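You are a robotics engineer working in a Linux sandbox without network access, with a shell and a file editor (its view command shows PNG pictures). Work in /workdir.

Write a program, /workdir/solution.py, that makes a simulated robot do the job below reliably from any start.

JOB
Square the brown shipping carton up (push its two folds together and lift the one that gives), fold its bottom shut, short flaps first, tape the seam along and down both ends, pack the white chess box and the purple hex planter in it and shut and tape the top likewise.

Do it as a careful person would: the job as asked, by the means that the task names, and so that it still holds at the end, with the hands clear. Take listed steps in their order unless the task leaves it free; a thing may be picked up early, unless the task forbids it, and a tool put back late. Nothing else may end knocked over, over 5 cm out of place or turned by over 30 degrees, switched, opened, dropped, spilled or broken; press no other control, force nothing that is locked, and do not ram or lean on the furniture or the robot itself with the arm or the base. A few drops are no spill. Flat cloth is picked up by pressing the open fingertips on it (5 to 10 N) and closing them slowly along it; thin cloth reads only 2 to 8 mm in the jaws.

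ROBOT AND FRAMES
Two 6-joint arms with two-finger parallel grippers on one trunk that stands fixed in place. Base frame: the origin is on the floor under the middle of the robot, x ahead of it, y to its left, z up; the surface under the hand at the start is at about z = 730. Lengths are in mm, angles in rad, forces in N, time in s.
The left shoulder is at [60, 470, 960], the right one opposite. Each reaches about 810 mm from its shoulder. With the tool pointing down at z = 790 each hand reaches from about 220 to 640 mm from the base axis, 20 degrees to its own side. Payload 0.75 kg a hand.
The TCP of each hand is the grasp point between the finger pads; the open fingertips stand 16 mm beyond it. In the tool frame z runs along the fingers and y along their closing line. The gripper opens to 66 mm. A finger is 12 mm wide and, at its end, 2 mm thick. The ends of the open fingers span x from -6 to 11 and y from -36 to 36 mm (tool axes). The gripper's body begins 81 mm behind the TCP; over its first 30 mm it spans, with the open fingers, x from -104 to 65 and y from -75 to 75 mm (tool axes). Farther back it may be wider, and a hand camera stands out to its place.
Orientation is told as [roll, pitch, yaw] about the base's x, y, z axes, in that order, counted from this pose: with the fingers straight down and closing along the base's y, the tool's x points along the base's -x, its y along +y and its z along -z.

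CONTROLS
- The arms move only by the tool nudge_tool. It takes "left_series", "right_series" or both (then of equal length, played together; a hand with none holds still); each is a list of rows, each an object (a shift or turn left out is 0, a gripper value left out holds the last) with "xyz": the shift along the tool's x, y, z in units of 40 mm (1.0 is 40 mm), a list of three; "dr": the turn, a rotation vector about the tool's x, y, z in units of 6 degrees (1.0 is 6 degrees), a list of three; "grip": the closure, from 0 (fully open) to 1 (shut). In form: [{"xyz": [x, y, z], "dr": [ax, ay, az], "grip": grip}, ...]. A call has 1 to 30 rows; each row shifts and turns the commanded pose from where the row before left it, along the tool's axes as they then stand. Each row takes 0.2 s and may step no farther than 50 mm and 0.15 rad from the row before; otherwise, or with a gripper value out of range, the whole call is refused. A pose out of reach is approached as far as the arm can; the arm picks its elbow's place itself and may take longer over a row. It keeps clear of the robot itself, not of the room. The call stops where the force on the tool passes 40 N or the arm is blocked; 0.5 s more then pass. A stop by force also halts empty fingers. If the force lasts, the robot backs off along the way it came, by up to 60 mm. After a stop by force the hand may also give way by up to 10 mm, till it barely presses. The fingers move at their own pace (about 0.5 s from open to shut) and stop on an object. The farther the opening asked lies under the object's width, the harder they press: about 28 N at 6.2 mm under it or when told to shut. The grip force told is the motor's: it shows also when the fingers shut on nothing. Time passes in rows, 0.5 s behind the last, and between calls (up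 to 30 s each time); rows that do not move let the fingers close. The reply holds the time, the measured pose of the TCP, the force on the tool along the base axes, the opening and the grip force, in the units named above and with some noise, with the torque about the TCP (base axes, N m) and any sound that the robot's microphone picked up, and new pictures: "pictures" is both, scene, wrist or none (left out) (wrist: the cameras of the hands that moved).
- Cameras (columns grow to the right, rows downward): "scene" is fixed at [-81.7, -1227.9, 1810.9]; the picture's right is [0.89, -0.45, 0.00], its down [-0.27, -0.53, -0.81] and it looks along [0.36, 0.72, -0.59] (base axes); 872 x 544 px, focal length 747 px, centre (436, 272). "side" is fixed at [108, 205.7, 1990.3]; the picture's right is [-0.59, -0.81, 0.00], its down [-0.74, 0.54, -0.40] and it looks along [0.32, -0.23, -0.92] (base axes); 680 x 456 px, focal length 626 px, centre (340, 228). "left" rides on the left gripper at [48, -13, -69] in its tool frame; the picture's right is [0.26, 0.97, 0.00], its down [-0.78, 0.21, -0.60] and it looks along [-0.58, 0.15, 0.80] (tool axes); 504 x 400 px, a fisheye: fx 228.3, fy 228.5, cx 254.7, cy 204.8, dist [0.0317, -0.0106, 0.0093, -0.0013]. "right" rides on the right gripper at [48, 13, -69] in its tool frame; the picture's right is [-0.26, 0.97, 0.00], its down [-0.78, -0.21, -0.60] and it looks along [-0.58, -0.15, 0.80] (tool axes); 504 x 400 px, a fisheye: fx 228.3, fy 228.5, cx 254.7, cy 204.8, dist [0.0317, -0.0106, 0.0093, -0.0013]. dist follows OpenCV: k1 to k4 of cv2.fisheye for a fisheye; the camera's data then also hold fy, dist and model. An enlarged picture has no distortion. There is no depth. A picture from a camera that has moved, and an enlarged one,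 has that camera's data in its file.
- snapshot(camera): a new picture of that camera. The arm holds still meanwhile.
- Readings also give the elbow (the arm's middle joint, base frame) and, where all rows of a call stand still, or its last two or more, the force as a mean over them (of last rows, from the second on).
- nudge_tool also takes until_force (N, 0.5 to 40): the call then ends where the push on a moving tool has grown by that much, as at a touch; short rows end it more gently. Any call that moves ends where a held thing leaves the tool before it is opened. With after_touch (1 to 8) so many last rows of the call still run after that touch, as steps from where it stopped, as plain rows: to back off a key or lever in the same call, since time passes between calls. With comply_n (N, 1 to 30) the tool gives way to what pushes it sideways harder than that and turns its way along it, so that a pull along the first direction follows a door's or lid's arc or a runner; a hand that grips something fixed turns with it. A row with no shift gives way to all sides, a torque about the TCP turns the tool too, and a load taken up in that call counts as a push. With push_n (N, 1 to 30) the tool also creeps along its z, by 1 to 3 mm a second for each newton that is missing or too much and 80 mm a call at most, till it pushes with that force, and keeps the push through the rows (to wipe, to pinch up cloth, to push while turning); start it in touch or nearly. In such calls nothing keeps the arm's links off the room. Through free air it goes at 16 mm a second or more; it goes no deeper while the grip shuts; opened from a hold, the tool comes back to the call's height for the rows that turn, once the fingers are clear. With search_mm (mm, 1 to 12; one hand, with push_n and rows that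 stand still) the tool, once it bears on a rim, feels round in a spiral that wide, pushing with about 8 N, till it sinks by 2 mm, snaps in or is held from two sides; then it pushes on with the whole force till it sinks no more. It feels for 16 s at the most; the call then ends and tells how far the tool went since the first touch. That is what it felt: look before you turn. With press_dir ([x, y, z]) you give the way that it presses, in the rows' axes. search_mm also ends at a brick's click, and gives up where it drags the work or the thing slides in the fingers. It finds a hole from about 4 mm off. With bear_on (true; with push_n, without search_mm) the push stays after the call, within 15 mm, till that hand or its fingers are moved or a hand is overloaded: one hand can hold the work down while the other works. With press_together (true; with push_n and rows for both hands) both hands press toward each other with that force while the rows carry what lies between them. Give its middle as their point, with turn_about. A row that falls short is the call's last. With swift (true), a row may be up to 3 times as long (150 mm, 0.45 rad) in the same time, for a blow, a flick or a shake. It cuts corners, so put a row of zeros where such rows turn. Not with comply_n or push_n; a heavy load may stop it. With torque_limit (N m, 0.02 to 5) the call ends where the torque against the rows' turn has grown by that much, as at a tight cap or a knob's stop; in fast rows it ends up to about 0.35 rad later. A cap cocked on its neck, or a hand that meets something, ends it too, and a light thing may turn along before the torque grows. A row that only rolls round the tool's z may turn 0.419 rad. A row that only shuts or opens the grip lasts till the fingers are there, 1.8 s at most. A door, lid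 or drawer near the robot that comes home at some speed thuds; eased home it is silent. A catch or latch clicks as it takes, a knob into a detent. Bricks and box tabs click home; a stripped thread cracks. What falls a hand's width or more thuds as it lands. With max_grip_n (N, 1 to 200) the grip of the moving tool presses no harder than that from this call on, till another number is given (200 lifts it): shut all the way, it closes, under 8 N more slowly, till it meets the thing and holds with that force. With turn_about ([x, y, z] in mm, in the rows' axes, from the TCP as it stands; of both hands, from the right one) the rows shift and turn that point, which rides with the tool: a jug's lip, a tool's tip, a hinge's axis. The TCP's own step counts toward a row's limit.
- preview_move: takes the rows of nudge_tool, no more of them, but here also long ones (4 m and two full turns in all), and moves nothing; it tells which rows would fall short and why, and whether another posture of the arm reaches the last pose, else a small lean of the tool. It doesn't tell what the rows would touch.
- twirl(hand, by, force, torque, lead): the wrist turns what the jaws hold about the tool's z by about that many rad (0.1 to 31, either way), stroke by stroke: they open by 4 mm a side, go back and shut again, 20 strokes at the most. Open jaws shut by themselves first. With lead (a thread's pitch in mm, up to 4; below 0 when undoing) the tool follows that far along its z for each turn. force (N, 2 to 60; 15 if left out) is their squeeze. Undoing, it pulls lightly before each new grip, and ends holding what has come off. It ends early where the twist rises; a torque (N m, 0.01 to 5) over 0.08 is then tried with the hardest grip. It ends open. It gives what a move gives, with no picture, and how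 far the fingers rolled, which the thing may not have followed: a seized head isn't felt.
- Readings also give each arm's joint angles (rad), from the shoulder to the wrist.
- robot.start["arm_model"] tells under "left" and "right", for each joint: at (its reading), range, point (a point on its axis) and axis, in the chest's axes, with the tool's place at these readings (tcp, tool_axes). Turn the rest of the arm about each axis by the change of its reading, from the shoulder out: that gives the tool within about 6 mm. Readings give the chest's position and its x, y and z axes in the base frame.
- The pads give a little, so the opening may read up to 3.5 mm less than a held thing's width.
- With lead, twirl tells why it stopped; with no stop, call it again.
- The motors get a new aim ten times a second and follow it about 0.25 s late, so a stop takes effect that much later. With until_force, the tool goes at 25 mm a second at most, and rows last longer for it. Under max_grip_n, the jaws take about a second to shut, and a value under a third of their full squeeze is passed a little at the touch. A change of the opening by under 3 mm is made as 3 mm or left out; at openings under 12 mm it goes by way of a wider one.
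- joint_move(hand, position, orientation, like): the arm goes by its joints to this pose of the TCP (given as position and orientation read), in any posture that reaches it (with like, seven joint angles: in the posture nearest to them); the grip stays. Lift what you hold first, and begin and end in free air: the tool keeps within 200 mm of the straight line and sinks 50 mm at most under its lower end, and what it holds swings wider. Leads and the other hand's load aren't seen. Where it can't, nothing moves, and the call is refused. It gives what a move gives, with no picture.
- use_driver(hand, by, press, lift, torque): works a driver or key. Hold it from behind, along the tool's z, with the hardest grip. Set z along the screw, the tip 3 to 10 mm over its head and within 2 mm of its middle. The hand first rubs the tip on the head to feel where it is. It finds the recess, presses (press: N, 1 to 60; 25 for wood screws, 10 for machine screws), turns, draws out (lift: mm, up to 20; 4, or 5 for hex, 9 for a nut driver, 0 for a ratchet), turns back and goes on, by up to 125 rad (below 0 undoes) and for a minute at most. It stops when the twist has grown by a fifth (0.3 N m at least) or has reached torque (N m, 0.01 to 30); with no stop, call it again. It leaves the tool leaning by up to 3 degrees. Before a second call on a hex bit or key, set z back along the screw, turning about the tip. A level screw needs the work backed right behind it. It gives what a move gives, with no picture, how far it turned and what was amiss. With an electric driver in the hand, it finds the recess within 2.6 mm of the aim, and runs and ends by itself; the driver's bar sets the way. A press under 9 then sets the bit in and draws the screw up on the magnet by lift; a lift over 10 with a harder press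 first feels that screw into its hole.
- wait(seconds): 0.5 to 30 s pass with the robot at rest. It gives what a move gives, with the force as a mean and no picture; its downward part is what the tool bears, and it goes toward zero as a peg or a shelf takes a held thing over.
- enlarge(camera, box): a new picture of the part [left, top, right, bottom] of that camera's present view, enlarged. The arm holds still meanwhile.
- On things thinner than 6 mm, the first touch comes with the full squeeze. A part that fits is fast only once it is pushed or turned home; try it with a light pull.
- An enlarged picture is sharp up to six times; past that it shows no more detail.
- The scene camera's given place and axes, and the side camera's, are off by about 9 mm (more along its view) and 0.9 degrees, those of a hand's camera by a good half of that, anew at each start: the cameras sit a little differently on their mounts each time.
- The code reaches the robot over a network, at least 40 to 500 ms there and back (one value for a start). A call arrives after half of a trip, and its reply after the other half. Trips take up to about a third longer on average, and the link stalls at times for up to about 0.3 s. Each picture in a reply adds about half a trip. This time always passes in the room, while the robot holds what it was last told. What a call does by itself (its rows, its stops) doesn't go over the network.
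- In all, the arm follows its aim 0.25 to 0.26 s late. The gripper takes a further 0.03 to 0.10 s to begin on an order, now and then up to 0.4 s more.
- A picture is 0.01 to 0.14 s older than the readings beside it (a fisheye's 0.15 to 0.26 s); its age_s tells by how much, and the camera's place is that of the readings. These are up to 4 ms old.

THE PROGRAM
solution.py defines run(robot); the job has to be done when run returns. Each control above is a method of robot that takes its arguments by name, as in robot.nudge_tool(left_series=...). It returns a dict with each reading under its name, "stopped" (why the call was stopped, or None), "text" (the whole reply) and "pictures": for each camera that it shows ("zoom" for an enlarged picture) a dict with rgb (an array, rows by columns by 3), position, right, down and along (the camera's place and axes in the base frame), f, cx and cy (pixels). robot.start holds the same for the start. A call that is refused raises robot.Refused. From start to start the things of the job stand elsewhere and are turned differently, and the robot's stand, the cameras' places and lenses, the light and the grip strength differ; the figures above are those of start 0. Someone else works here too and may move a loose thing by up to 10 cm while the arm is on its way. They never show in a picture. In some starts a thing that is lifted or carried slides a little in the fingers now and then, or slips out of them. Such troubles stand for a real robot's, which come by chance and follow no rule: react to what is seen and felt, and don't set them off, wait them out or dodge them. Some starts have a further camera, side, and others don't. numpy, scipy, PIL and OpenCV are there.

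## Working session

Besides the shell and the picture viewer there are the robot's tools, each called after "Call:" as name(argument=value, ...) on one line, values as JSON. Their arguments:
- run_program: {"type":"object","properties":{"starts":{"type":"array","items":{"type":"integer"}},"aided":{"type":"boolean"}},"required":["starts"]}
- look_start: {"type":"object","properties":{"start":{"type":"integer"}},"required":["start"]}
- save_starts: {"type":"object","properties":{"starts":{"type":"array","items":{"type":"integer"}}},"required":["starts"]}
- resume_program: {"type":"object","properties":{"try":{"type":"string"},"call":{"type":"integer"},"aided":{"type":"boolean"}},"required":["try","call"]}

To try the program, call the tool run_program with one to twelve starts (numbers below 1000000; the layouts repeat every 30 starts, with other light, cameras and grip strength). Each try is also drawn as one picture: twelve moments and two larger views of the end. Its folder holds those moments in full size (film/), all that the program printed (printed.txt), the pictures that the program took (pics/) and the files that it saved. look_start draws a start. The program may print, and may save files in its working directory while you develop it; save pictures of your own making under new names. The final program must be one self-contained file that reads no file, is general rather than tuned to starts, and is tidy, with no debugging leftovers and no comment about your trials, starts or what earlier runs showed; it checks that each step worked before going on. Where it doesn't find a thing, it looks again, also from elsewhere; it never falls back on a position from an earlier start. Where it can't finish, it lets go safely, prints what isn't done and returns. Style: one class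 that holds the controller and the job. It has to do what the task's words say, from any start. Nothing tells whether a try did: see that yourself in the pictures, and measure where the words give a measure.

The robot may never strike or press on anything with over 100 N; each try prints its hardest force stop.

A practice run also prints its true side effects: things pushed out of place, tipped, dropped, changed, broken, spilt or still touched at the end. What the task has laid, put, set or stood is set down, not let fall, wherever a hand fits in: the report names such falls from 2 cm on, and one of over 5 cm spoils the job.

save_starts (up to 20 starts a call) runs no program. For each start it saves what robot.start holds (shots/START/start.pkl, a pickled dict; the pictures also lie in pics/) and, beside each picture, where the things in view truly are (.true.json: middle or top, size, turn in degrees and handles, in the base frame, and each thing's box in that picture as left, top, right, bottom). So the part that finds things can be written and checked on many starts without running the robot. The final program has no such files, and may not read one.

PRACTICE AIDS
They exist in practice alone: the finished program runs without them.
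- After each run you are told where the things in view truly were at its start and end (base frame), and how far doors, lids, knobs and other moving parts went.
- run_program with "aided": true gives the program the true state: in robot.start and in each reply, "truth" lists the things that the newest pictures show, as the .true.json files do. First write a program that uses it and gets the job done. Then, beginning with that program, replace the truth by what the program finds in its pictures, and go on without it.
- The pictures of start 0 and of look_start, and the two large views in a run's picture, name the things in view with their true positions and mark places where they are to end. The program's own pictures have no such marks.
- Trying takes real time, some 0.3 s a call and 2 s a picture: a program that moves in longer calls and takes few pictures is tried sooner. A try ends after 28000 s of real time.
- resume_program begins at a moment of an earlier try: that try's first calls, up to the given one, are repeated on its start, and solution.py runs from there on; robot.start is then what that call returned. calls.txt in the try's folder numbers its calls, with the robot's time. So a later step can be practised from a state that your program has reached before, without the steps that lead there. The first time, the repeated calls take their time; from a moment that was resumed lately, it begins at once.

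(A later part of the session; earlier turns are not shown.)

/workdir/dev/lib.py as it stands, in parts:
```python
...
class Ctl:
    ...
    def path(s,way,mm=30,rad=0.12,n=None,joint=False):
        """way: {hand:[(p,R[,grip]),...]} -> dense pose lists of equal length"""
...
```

View /workdir/runs/107_start74/film.png

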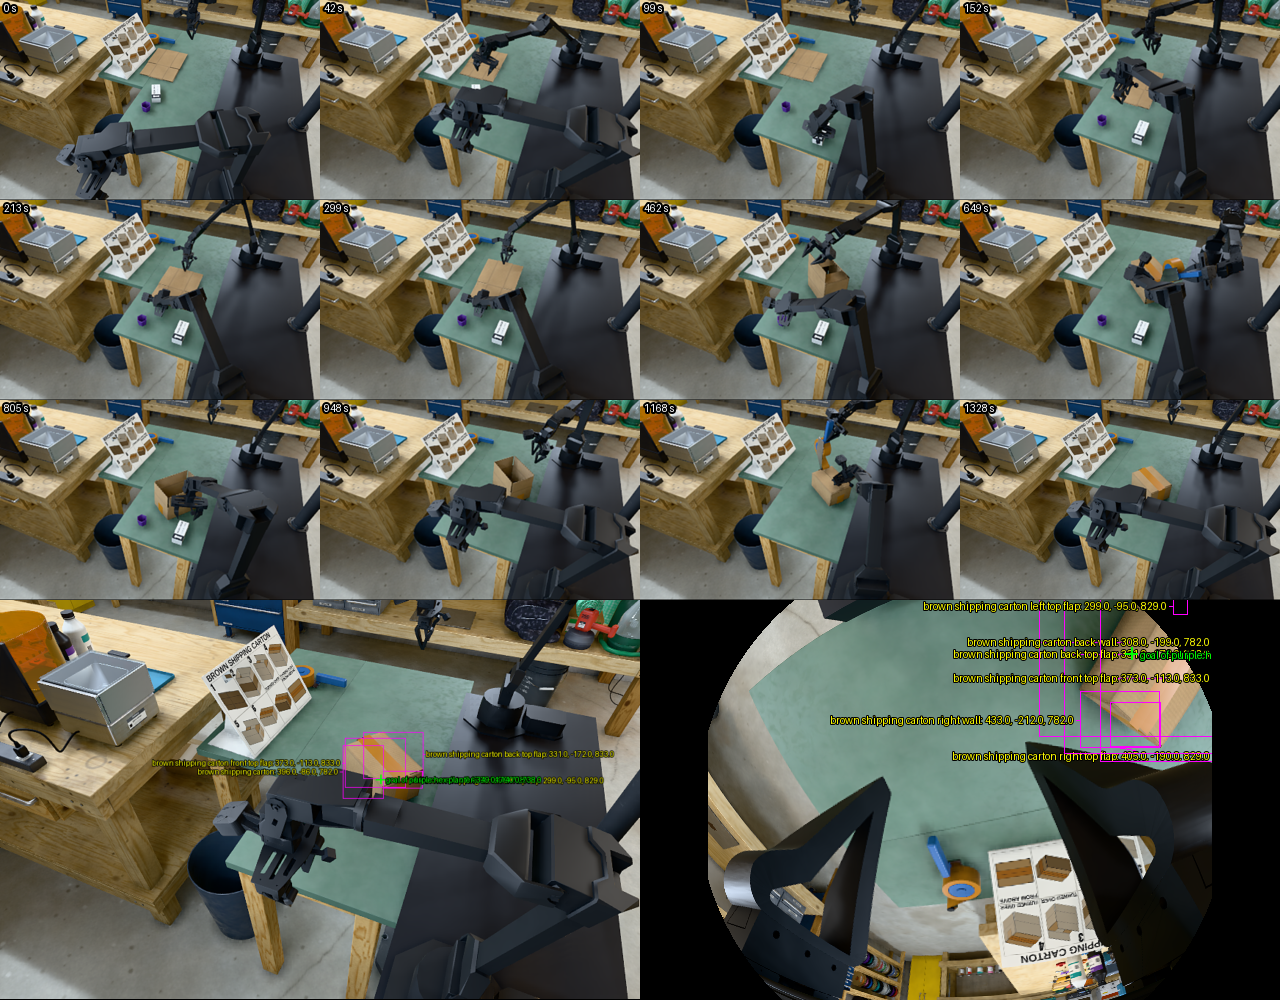

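View /workdir/runs/107_start81/film.png

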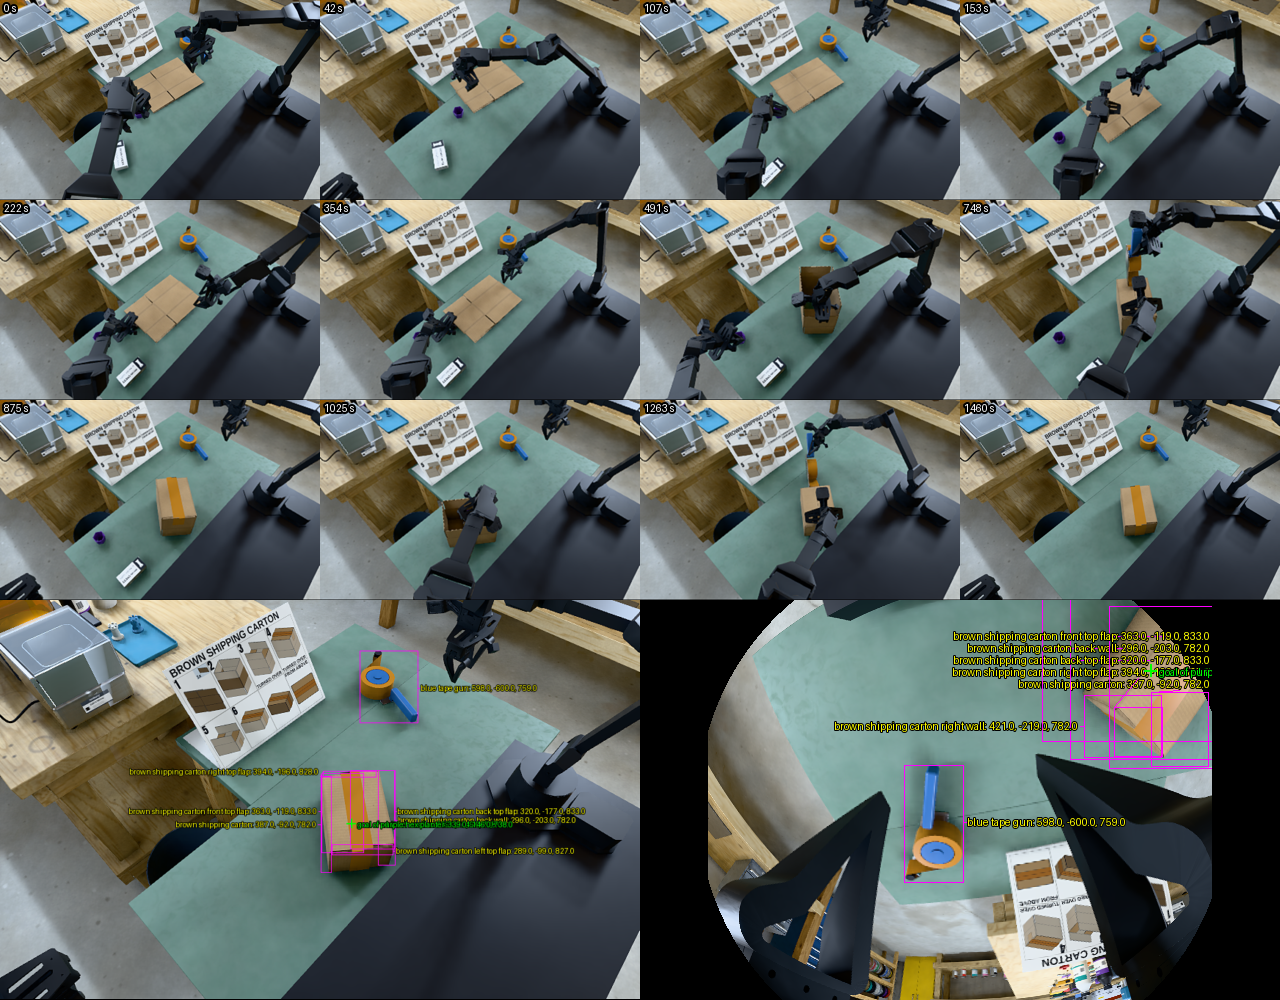

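```bash
cd /workdir && sed -n '/def see_flat/,$p' src/50_flat.py | sed -n '1,230p'; python - <<'EOF'
import glob,os,itertools,re
for run,ss in ((100,range(60,72)),(107,range(72,84))):
  for s in ss:
    fs=sorted(glob.glob(f'/workdir/runs/{run}_start{s}/pics/*.png'),key=lambda f:int(os.path.basename(f).split('_')[0]))
    seq=''.join({'left':'l','right':'r','scene':'S','side':'D','zoom':'z'}[os.path.basename(f)[:-4].split('_')[1]] for f in fs)
    out=[k+str(len(list(g))) for k,g in itertools.groupby(seq.replace('D',''))]
    n=next(i for i,o in enumerate(out) if i>5 and o[0]=='r' and int(o[1:])>=11)
    print(s,' '.join(out[3:n+1]))
EOF
```

```text
    def see_flat(self):
        views = []
        for side in (vec(-0.2, -0.3, 1), vec(-0.5, 0.2, 1), vec(0.2, -0.6, 1)):
            views.append(self.peek("right", self.carton.p, side, 320))
            found = self.fit_carton(views, self.carton)
            for place in self.spot("carton", views)[:int(found.share < 0.8)]:
                place[2] -= 180 * round((place[2] - heading(self.carton.R[:, 0])) / 180)
                found = self.fit_carton(views, self.flat(*place))
            if found.share > 0.8 and found.count > 50:
                return self.note_carton(found.carton)
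        raise Unfinished("the flat carton isn't to be seen")

    def pressing(self, hand, points):
        """The poses in which shut fingers, leaning no more than they must, pass through these points."""
        out = unit((np.mean(points, 0) - self.SHOULDER[hand]) * LEVEL)
        frames = [(tilt, frame(out * sin(tilt) - Z * cos(tilt), np.cross(Z, out))) for tilt in (12, 20, 28, 36, 44)]
        return self.choose(hand, [(tilt, [self.at_tip(p, R, 1) for p in points]) for tilt, R in frames])

    def slide_flat(self, spots, to, by):
        """Presses on the flat at spots (by hand, from its middle), and so moves it and turns it."""
        middle = self.carton.p * LEVEL + Z * (TABLE + 12)
        ways = {h: self.pressing(h, [middle + (to - middle) * LEVEL * share + turn(Z, by * share) @ spot
                                     for share in np.linspace(0, 1, 5)]) for h, spot in spots.items()}
        for h, (first, *_) in ways.items():
            self.travel(h, first._replace(p=first.p + Z * 35))
        if self.move(**{h: w[0]._replace(push=-Z * 9) for h, w in ways.items()}, step=12):
            self.move(**{h: [way._replace(push=-Z * 9) for way in w] for h, w in ways.items()}, step=16)
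        self.move(**{h: [self.shifted(h, Z * z) for z in (0, 2, 5, 10, 45)] for h in ways})
        self.note_carton(self.flat(*to[:2], heading(self.carton.R[:, 0]) + by))

    def arrange_flat(self):
        """Lays the flat between the hands, its bottom flaps toward the robot."""
        for _ in range(14):
            by, off = wrap(self.FLAT_HEADING - heading(self.carton.R[:, 0])), (self.carton.p - self.FLAT_PLACE) * LEVEL
            if abs(by) < 5 and abs(off[0]) < 15 and abs(off[1]) < 30:
                return
            if abs(by) < 5 or norm(off - Y * 40) > 70:
                self.slide_flat({"right": np.zeros(3)}, self.FLAT_PLACE + Y * 40 * (abs(by) >= 5), 0)
            else:
                stroke = by / np.ceil(abs(by) / 55)
                line = toward(90 - stroke / 2)
                self.slide_flat({"left": line * 100, "right": line * -80}, self.FLAT_PLACE + Y * 40 * (stroke != by), stroke)
                self.travel("left", Way(vec(400, 150, 920), DOWN))
            self.see_flat()
        raise Unfinished("the flat carton can't be laid straight")

    def see_carton(self, hand, sides, distance, shapes, angle, flaps=0.01):
        """Looks at the carton from these sides, and from more till the pictures agree with its shape or with one of these."""
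        views = [self.peek(hand, self.carton.p + Z * 30, side, distance) for side in sides]
        best = self.fit_carton(views, self.carton, angle, reaches=(36, 24, 16, 10, 6, 4, 3))
        for side, turns in ((Z, [0]), (turn(Z, 60) @ sides[0], [0, -30, 30]), (turn(Z, -60) @ sides[0], range(-75, 76, 30))):
            if best.share > 0.7:
                break
            points = self.grid(self.carton.p[2] - TABLE)
            card = self.likeness(views, points, self.MARKS["carton"][0]) > 0
            card &= np.linalg.norm(points - self.carton.p, axis=-1) < 330
            middle = points[card].mean(0) if card.any() else self.carton.p
            views.append(self.peek(hand, (middle + self.carton.p) / 2, side, distance + 60))
            guesses = [shape._replace(p=p, R=turn(Z, by) @ shape.R) for shape, by in product([self.carton, *shapes], turns)
                       for p in (middle, self.carton.p)[:1 if by else 2]]
            best = max((self.fit_carton(views, guess, angle, reaches=(40, 32, 24, 16, 10, 6)) for guess in [best.carton, *guesses]),
                       key=lambda found: found.share)
            best = self.fit_carton(views, best.carton, angle, flaps, reaches=(24, 24, 16, 10, 6, 4, 3))
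        if best.share <= 0.7:
            raise Unfinished("the carton isn't as expected")
        self.note_carton(best.carton)
        return views

    def bar_left_fold(self):
        """Plants the left fingertips on the table beside the left fold."""
        u = self.carton.R[:, 0]
        fold = (self.carton.p - u * (self.LENGTH + self.WIDTH * cos(self.carton.angle)) / 2) * LEVEL + Z * TABLE
        above, near, planted = self.choose("left", [
            (0, [self.at_tip(fold - u * gap + Z * z, frame(u * sin(40) - Z * cos(40), side * u), 1)
                 for gap, z in ((30, 35), (10, 9), (10, 1))]) for side in (1, -1)])
        self.travel("left", above)
        self.move(left=near, step=12)
        self.move(left=planted._replace(push=-Z * 7), step=4)

    def fork(self, crease, angle, tilt, push, out=0, up=0, inner=False):
        """The open right hand with a fingertip at the right fold, when the walls stand at an angle."""
        u = self.carton.R[:, 0]
        R = turn(u, min(tilt - 4, 0) * -1.2) @ frame(-u * sin(tilt) - Z * cos(tilt), -u)
        fold = crease + (u * cos(angle) + Z * sin(angle)) * self.WIDTH
        return Way(fold + u * out + Z * up - R @ vec(2.5, 33 if inner else -33, 16), R, 0, push)

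    # For each try at opening the flat: how far above its hinge the right finger meets the fold, and its push.
    OPENINGS = ((0.5, 8), (-0.3, 9), (1, 9), (0.3, 10), (-1.3, 10), (1.9, 10), (-0.5, 8), (0.8, 10))

    def see_tube(self):
        self.see_carton("right", [vec(-1, -0.2, 0.8), vec(-0.2, -0.6, 1)], 300,
                        [self.carton._replace(angle=angle) for angle in (60, 30)], 15)

    def walls_parted(self, crease, angle):
        """Whether the hands' cameras show the walls at about this angle, and not a flat that has been lifted as a whole."""
        middle = crease + self.carton.R[:, 0] * (self.WIDTH * cos(angle) - self.LENGTH) / 2
        found = self.fit_carton([self.look(hand) for hand in HANDS], self.carton._replace(p=middle, angle=angle),
                                angle=8, reaches=(40, 32, 24, 16, 10, 6, 4))
        log("  parted", self.lastfit, found.shares)
        return found.share > 0.6 and found.carton.angle > angle - 12

    def lift_right_fold(self):
        """Pushes the two folds together and lifts the right one till the walls part; gives the crease below it and their angle.

        While the carton is quite flat, the finger has to meet the fold at the height of its hinge; once it is ajar, from below.
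        """
        planted, up = self.goal["left"], -3

        def crease():
            middle = self.carton.p * LEVEL + Z * (TABLE + self.PLY)
            return middle + u * ((self.tip("left") - middle) @ u + self.LENGTH + 3)

        def bracing(force):
            return planted._replace(push=planted.push + u * force * 0.6)

        for height, force in self.OPENINGS * 2:
            u, ajar = self.carton.R[:, 0], self.carton.angle > 4.5
            start = self.carton.angle if ajar else 2
            if ajar:
                up, force = (-8, 2) if start > 25 else (-5, force - 3)
            lifted, eased = np.clip(start + 25, 32, 87), min(force, 4.5)
            self.travel("right", self.fork(crease(), start, 22, None, 32, 30))
            for _ in range(4):
                self.move(left=planted, right=self.fork(crease(), start, 22, None, 28, up), step=10)
                self.settle("right", 0.8)
                self.move(left=[planted, bracing(force)], step=6,
                          right=[self.fork(crease(), start, 22, push, out, up) for push, out in ((None, 4), (-u * force, -6))])
                p, R = self.pose("right")
                miss = 0 if ajar else (p + R @ vec(2.5, -33, 16) - crease())[2] - self.WIDTH * sin(start) - height
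                self.probe(f"pushed {up:.1f} miss{miss:.1f}")
                if abs(miss) < 1.2:
                    break
                up = np.clip(up - np.clip(0.6 * miss, -2, 2), -8, 2)
            if abs(miss) < 3:
                self.move(right=[self.fork(crease(), start + (lifted - start) * share, 22,
                                           -u * (force + (eased - force) * share ** 2), 0, up)
                                 for share in (0.25, 0.5, 0.75, 1)], left=bracing(eased), step=5)
                self.probe(f"lifted {start:.0f}")
                if start > 25 or self.walls_parted(crease(), lifted):
                    self.move(left=planted)
                    return crease(), lifted
                self.move(right=[self.fork(crease(), angle, 22, None, out) for angle, out in ((16, 7), (4, 4))], step=12)
            self.move(left=planted, right=[self.fork(crease(), start, 22, None, 28, above) for above in (2, 30)], step=12)
            self.see_tube()
        raise Unfinished("the flat carton doesn't open")

    def overfold(self, crease, start):
        """Leads the right fold round till the walls stand square, and presses them on to their stop to set the creases."""
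        u = self.carton.R[:, 0]
        self.move(right=[self.fork(crease, angle, min(22, 43 - angle * 0.35), -u * 1.5, 0, -4)
                         for angle in np.linspace(start, 89, 6)[1:]], step=8)
        self.move(right=self.fork(crease, 89, 6, -Z * 13, -65, self.PLY, inner=True), step=4)
        self.probe("pressed")
        self.move(left=[self.shifted("left", by) for by in (Z * 12, Z * 50 - u * 60, Z * 130 - u * 170)], step=25)
        self.probe("left off")
        self.move(right=[self.fork(crease, angle, tilt, -Z * press, -65, self.PLY, inner=True) for angle, tilt, press in (
            (98, 4, 12), (107, 2, 10), (116, -4, 8), (125, -9, 6), (135, -9, 6), (135, -9, 9))], step=10)
        self.probe("over")
        self.call("wait", seconds=4)
        self.move(right=[self.fork(crease, angle, -9, None, -65, self.PLY + up, inner=True)
                         for angle, up in ((134, 0), (122, 2), (110, 6), (100, 14), (95, 50))], step=12)
        self.probe("released")
        self.note_carton(self.rested(self.carton._replace(p=crease - u * self.LENGTH / 2, angle=86.0)))

    def square(self):
        for _ in range(6):
            self.bar_left_fold()
            astray = self.tip("left")[1] - self.FLAT_PLACE[1] - 190
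            if astray > 45:
                self.move(left=[self.shifted("left", Z * 8), self.shifted("left", Z * 8 - Y * astray),
                                self.shifted("left", Z * 130)], step=15)
                self.note_carton(self.carton._replace(p=self.carton.p - Y * (astray - 10)))
            else:
                self.overfold(*self.lift_right_fold())
            self.see_tube()
            if self.carton.angle > 85:
                return
        raise Unfinished("the carton doesn't stay square")

    WORK_PLACE, WORK_HEADING = vec(340, -151, 0), -43.0

    def stand_up(self):
        """Pinches the upper wall through the near opening, and stands the tube on its far flaps."""
        tube = self.carton
        u, v, _ = tube.R.T
        edge = self.hinges(tube)[3][0] - v * 120.5

        def hook(inward, height, tilt):
            along, up = v * cos(tilt) - Z * sin(tilt), v * sin(tilt) + Z * cos(tilt)
            return Way(edge + v * inward + Z * height - along * 16 + up * 33, frame(along, -up), 0)

        def raised(share, height):
            M = turn(Z, wrap(self.WORK_HEADING - heading(u)) * max(0, 2 * share - 1)) @ turn(-u, 90 * min(1, 2 * share))
            return self.rested(tube._replace(p=tube.p + (self.WORK_PLACE - tube.p) * share, R=M @ tube.R), height)

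        grip = Way((edge + v * 72 - tube.p) @ tube.R, tube.R.T @ frame(v, -Z))
        self.travel("right", hook(-20, 60, 46))
        self.move(right=hook(-20, -22, 40), step=20)
        self.settle("right")
        self.move(right=[hook(10, -25, 34), hook(45, -26, 24), hook(80, -25, 14)], step=15)
        self.grip("right", 1)
        self.probe("pinched")
        self.move(right=[self.holding(raised(share, 26), grip) for share in np.linspace(0.1, 1, 19)], step=25)
        self.probe("raised")
        self.move(right=self.holding(raised(1, -1), grip), step=8)
        self.grip("right", 0.6)
        self.move(right=self.shifted("right", Z * 120))
        self.note_carton(raised(1, 0))
        self.see_standing()
60 l7 r7 l7 r7 l7 r7 l6 r2 l1 r13
61 l7 r7 l4 r3 l1 r13
62 l7 r7 l4 r2 l1 r13
63 l7 r7 l4 r3 l1 r3 l1 r3 l1 r13
64 l7 r7 l4 r5 l1 r3 l1 r13
65 l7 r7 l4 r2 l1 r13
66 l7 r7 l4 r3 l1 r13
67 l7 r7 l4 r3 l1 r14
68 l7 r7 l2 r2 l2 r3 l1 r13
69 l7 r7 l7 r7 l16 r3 l1 r15
70 l7 r7 l4 r4 l1 r17
71 l7 r7 l4 r3 l1 r13
72 l7 r7 l4 r4 l1 r13
73 l7 r7 l5 r3 l1 r16
74 l7 r7 l4 r2 l1 r3 l1 r3 l1 r3 l1 r3 l1 r3 l1 r13
75 l7 r7 l4 r2 l1 r13
76 l7 r7 l4 r2 l1 r17
77 l7 r7 l4 r4 l1 r13
78 l7 r7 l4 r3 l1 r13
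79 l7 r7 l4 r5 l1 r3 l1 r3 l1 r3 l1 r3 l1 r13
80 l7 r7 l4 r2 l1 r13
81 l7 r7 l4 r3 l1 r3 l1 r5 l1 r5 l1 r3 l1 r13
82 l7 r7 l4 r3 l1 r17
83 l7 r7 l4 r3 l1 r16
```

```bash
cd /workdir && sed -n 1,30p solution.py; echo ...; tail -45 solution.py; echo; grep -nE "#" solution.py | grep -vE "# -{10}" | cut -c1-190; grep -niE "start [0-9]|run [0-9]|trial|debug|todo|print\(" solution.py; python - <<'EOF'
import ast,re
src=open('/workdir/solution.py').read(); t=ast.parse(src)
names=[n.name for n in ast.walk(t) if isinstance(n,ast.FunctionDef)]
print('unused:',[n for n in names if len(re.findall(r'\b'+n+r'\b',src))<2])
EOF
```

```text
"""Squares a flat carton, shuts and tapes its bottom, packs it, and shuts and tapes its top.

Lengths are in mm, forces in N; angles are in degrees unless they belong to a joint.
"""
from collections import namedtuple
from contextlib import suppress
from itertools import dropwhile, product
from types import SimpleNamespace

import cv2
import numpy as np
from scipy.spatial import ConvexHull
from scipy.spatial.distance import cdist
from scipy.spatial.transform import Rotation

X, Y, Z = np.eye(3)
LEVEL = np.array([1.0, 1.0, 0.0])
DOWN = np.diag([-1.0, 1.0, -1.0])
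HANDS = ("left", "right")
TABLE = 730.0
Unfinished, Slipped = RuntimeError, InterruptedError

# A pose of the TCP, with the closure of the grip and the force with which the hand is to push there.
Way = namedtuple("Way", "p R grip push", defaults=(None, None))
# A convex body in its place, with the weights of log red, green and blue by which it stands out (None: it only hides).
Part = namedtuple("Part", "body p R tint")
# The middle and axes of the carton (x along the long walls, y along the tube), the angle between its walls, and
# how far its flaps are folded: those at the -y and the +y end, each on the -x, +x, -z and +z wall.
Carton = namedtuple("Carton", "p R angle flaps")

...
            else:
                raise Unfinished(f"the {name} keeps slipping")
        self.park("left")
        self.see_standing()

    def present_top(self):
        """Brings the packed carton back to the gun, with its flaps ready to be folded."""
        self.place_carton()
        self.make_way()

    # ------------------------------------------------------------------ the job

    def lay_out(self):
        self.clear_table()
        self.travel("left", Way(vec(400, 150, 920), DOWN))
        self.see_flat()
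        self.arrange_flat()

    def withdraw(self):
        """Sets down what the hands still hold, and takes them away from the work."""
        for hand in ("right", "left"):
            with suppress(Unfinished, Slipped, self.robot.Refused):
                self.put_back(hand)
                self.let_go(hand)
            with suppress(Unfinished, Slipped, self.robot.Refused):
                self.park(hand)

    def run(self):
        steps = (("finding the things", self.take_stock), ("laying the flat out", self.lay_out),
                 ("squaring the carton", self.square), ("standing it up", self.stand_up),
                 ("shutting and taping its bottom", self.seal), ("turning it over", self.flip),
                 ("packing it", self.pack_things), ("turning it to the gun", self.present_top),
                 ("shutting and taping its top", self.seal))
        for index, (name, step) in enumerate(steps):
            try:
                step()
            except (Unfinished, Slipped, self.robot.Refused) as trouble:
                print(f"Not done: {', '.join(name for name, _ in steps[index:])} ({trouble}).")
                return self.withdraw()
        for hand in HANDS:
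            self.park(hand)
        print("The carton is packed, shut and taped.")

def run(robot):
    CartonPacker(robot).run()

23:# A pose of the TCP, with the closure of the grip and the force with which the hand is to push there.
25:# A convex body in its place, with the weights of log red, green and blue by which it stands out (None: it only hides).
27:# The middle and axes of the carton (x along the long walls, y along the tube), the angle between its walls, and
28:# how far its flaps are folded: those at the -y and the +y end, each on the -x, +x, -z and +z wall.
127:    STIFFNESS = vec(43, 265, 227, 10.4, 37.1, 10.4)  # N m per rad
128:    FRICTION = vec(4.5, 10, 9.5, 3.5, 3, 6) / 1000  # rad by which a joint trails its aim
129:    UNBORNE = vec(0, 11, 6, 2, 3, 0)  # weight at the hand that each joint's motor doesn't make up for
130:    EFFORT = vec(450, 450, 350, 120, 160, 60)  # mm of way that a rad of each joint counts as
137:        self.errors = {h: np.zeros(12) for h in HANDS}  # of the six joints' readings, and of the camera's mount
151:        self.beside = False  # whether the left hand presses on the carton beside the seam, and not astride it
382:    # Balls (x, y, z, radius, in the tool's axes) that fill a shut hand; the first four move with the fingers.
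449:            if self.angles(hand)[4] < 0:  # the wrist has flipped
463:    FIELD = 1.1  # radius of a fisheye's picture, in focal lengths
473:    WHITE, PALE = vec(0.8, -1.9, 1.2), vec(-0.5, 0, 1)  # white against the table, and against card
712:    # How the gun may lie after a fall: on either face, or on either edge, on one of which it rolls.
744:    # What each thing is first found by: a patch's colour, its middle in the thing's axes, and its size.
753:        colours, metric = np.minimum(colours, self.MARKS["chess box"][0]), np.eye(3) - 0.65 / 3  # nothing is whiter than that
868:    # Joint angles from which the hands look at the table; they differ enough to tell each joint's error.
950:        for excused in (0, 1, 2, 3):  # views that may disagree, as one does that shows only a corner of the flat
965:    # The opening at which the fingers hold each thing, and how hard they may press it.
1220:    # For each try at opening the flat: how far above its hinge the right finger meets the fold, and its push.
1503:            if wall < 2 and flaps[wall] < 20:  # it has struck a long flap
1505:            elif wall > 1:  # a long flap presses the short ones level, unless it strikes their edges
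1512:    # The stretches of the tape: the roller's station for each piece that sticks, its last, and the gun's pitch.
1515:    # For each pass over a stretch: how far ahead of its stations and how far beside the seam the roller aims.
1519:    NOSE, STOP = vec(112, -26.4, 0), 55  # the gun swivels in the fingers till its handle meets the hand, at this tilt
2035:                print(f"Not done: {', '.join(name for name, _ in steps[index:])} ({trouble}).")
2039:        print("The carton is packed, shut and taped.")
unused: ['__init__']
```

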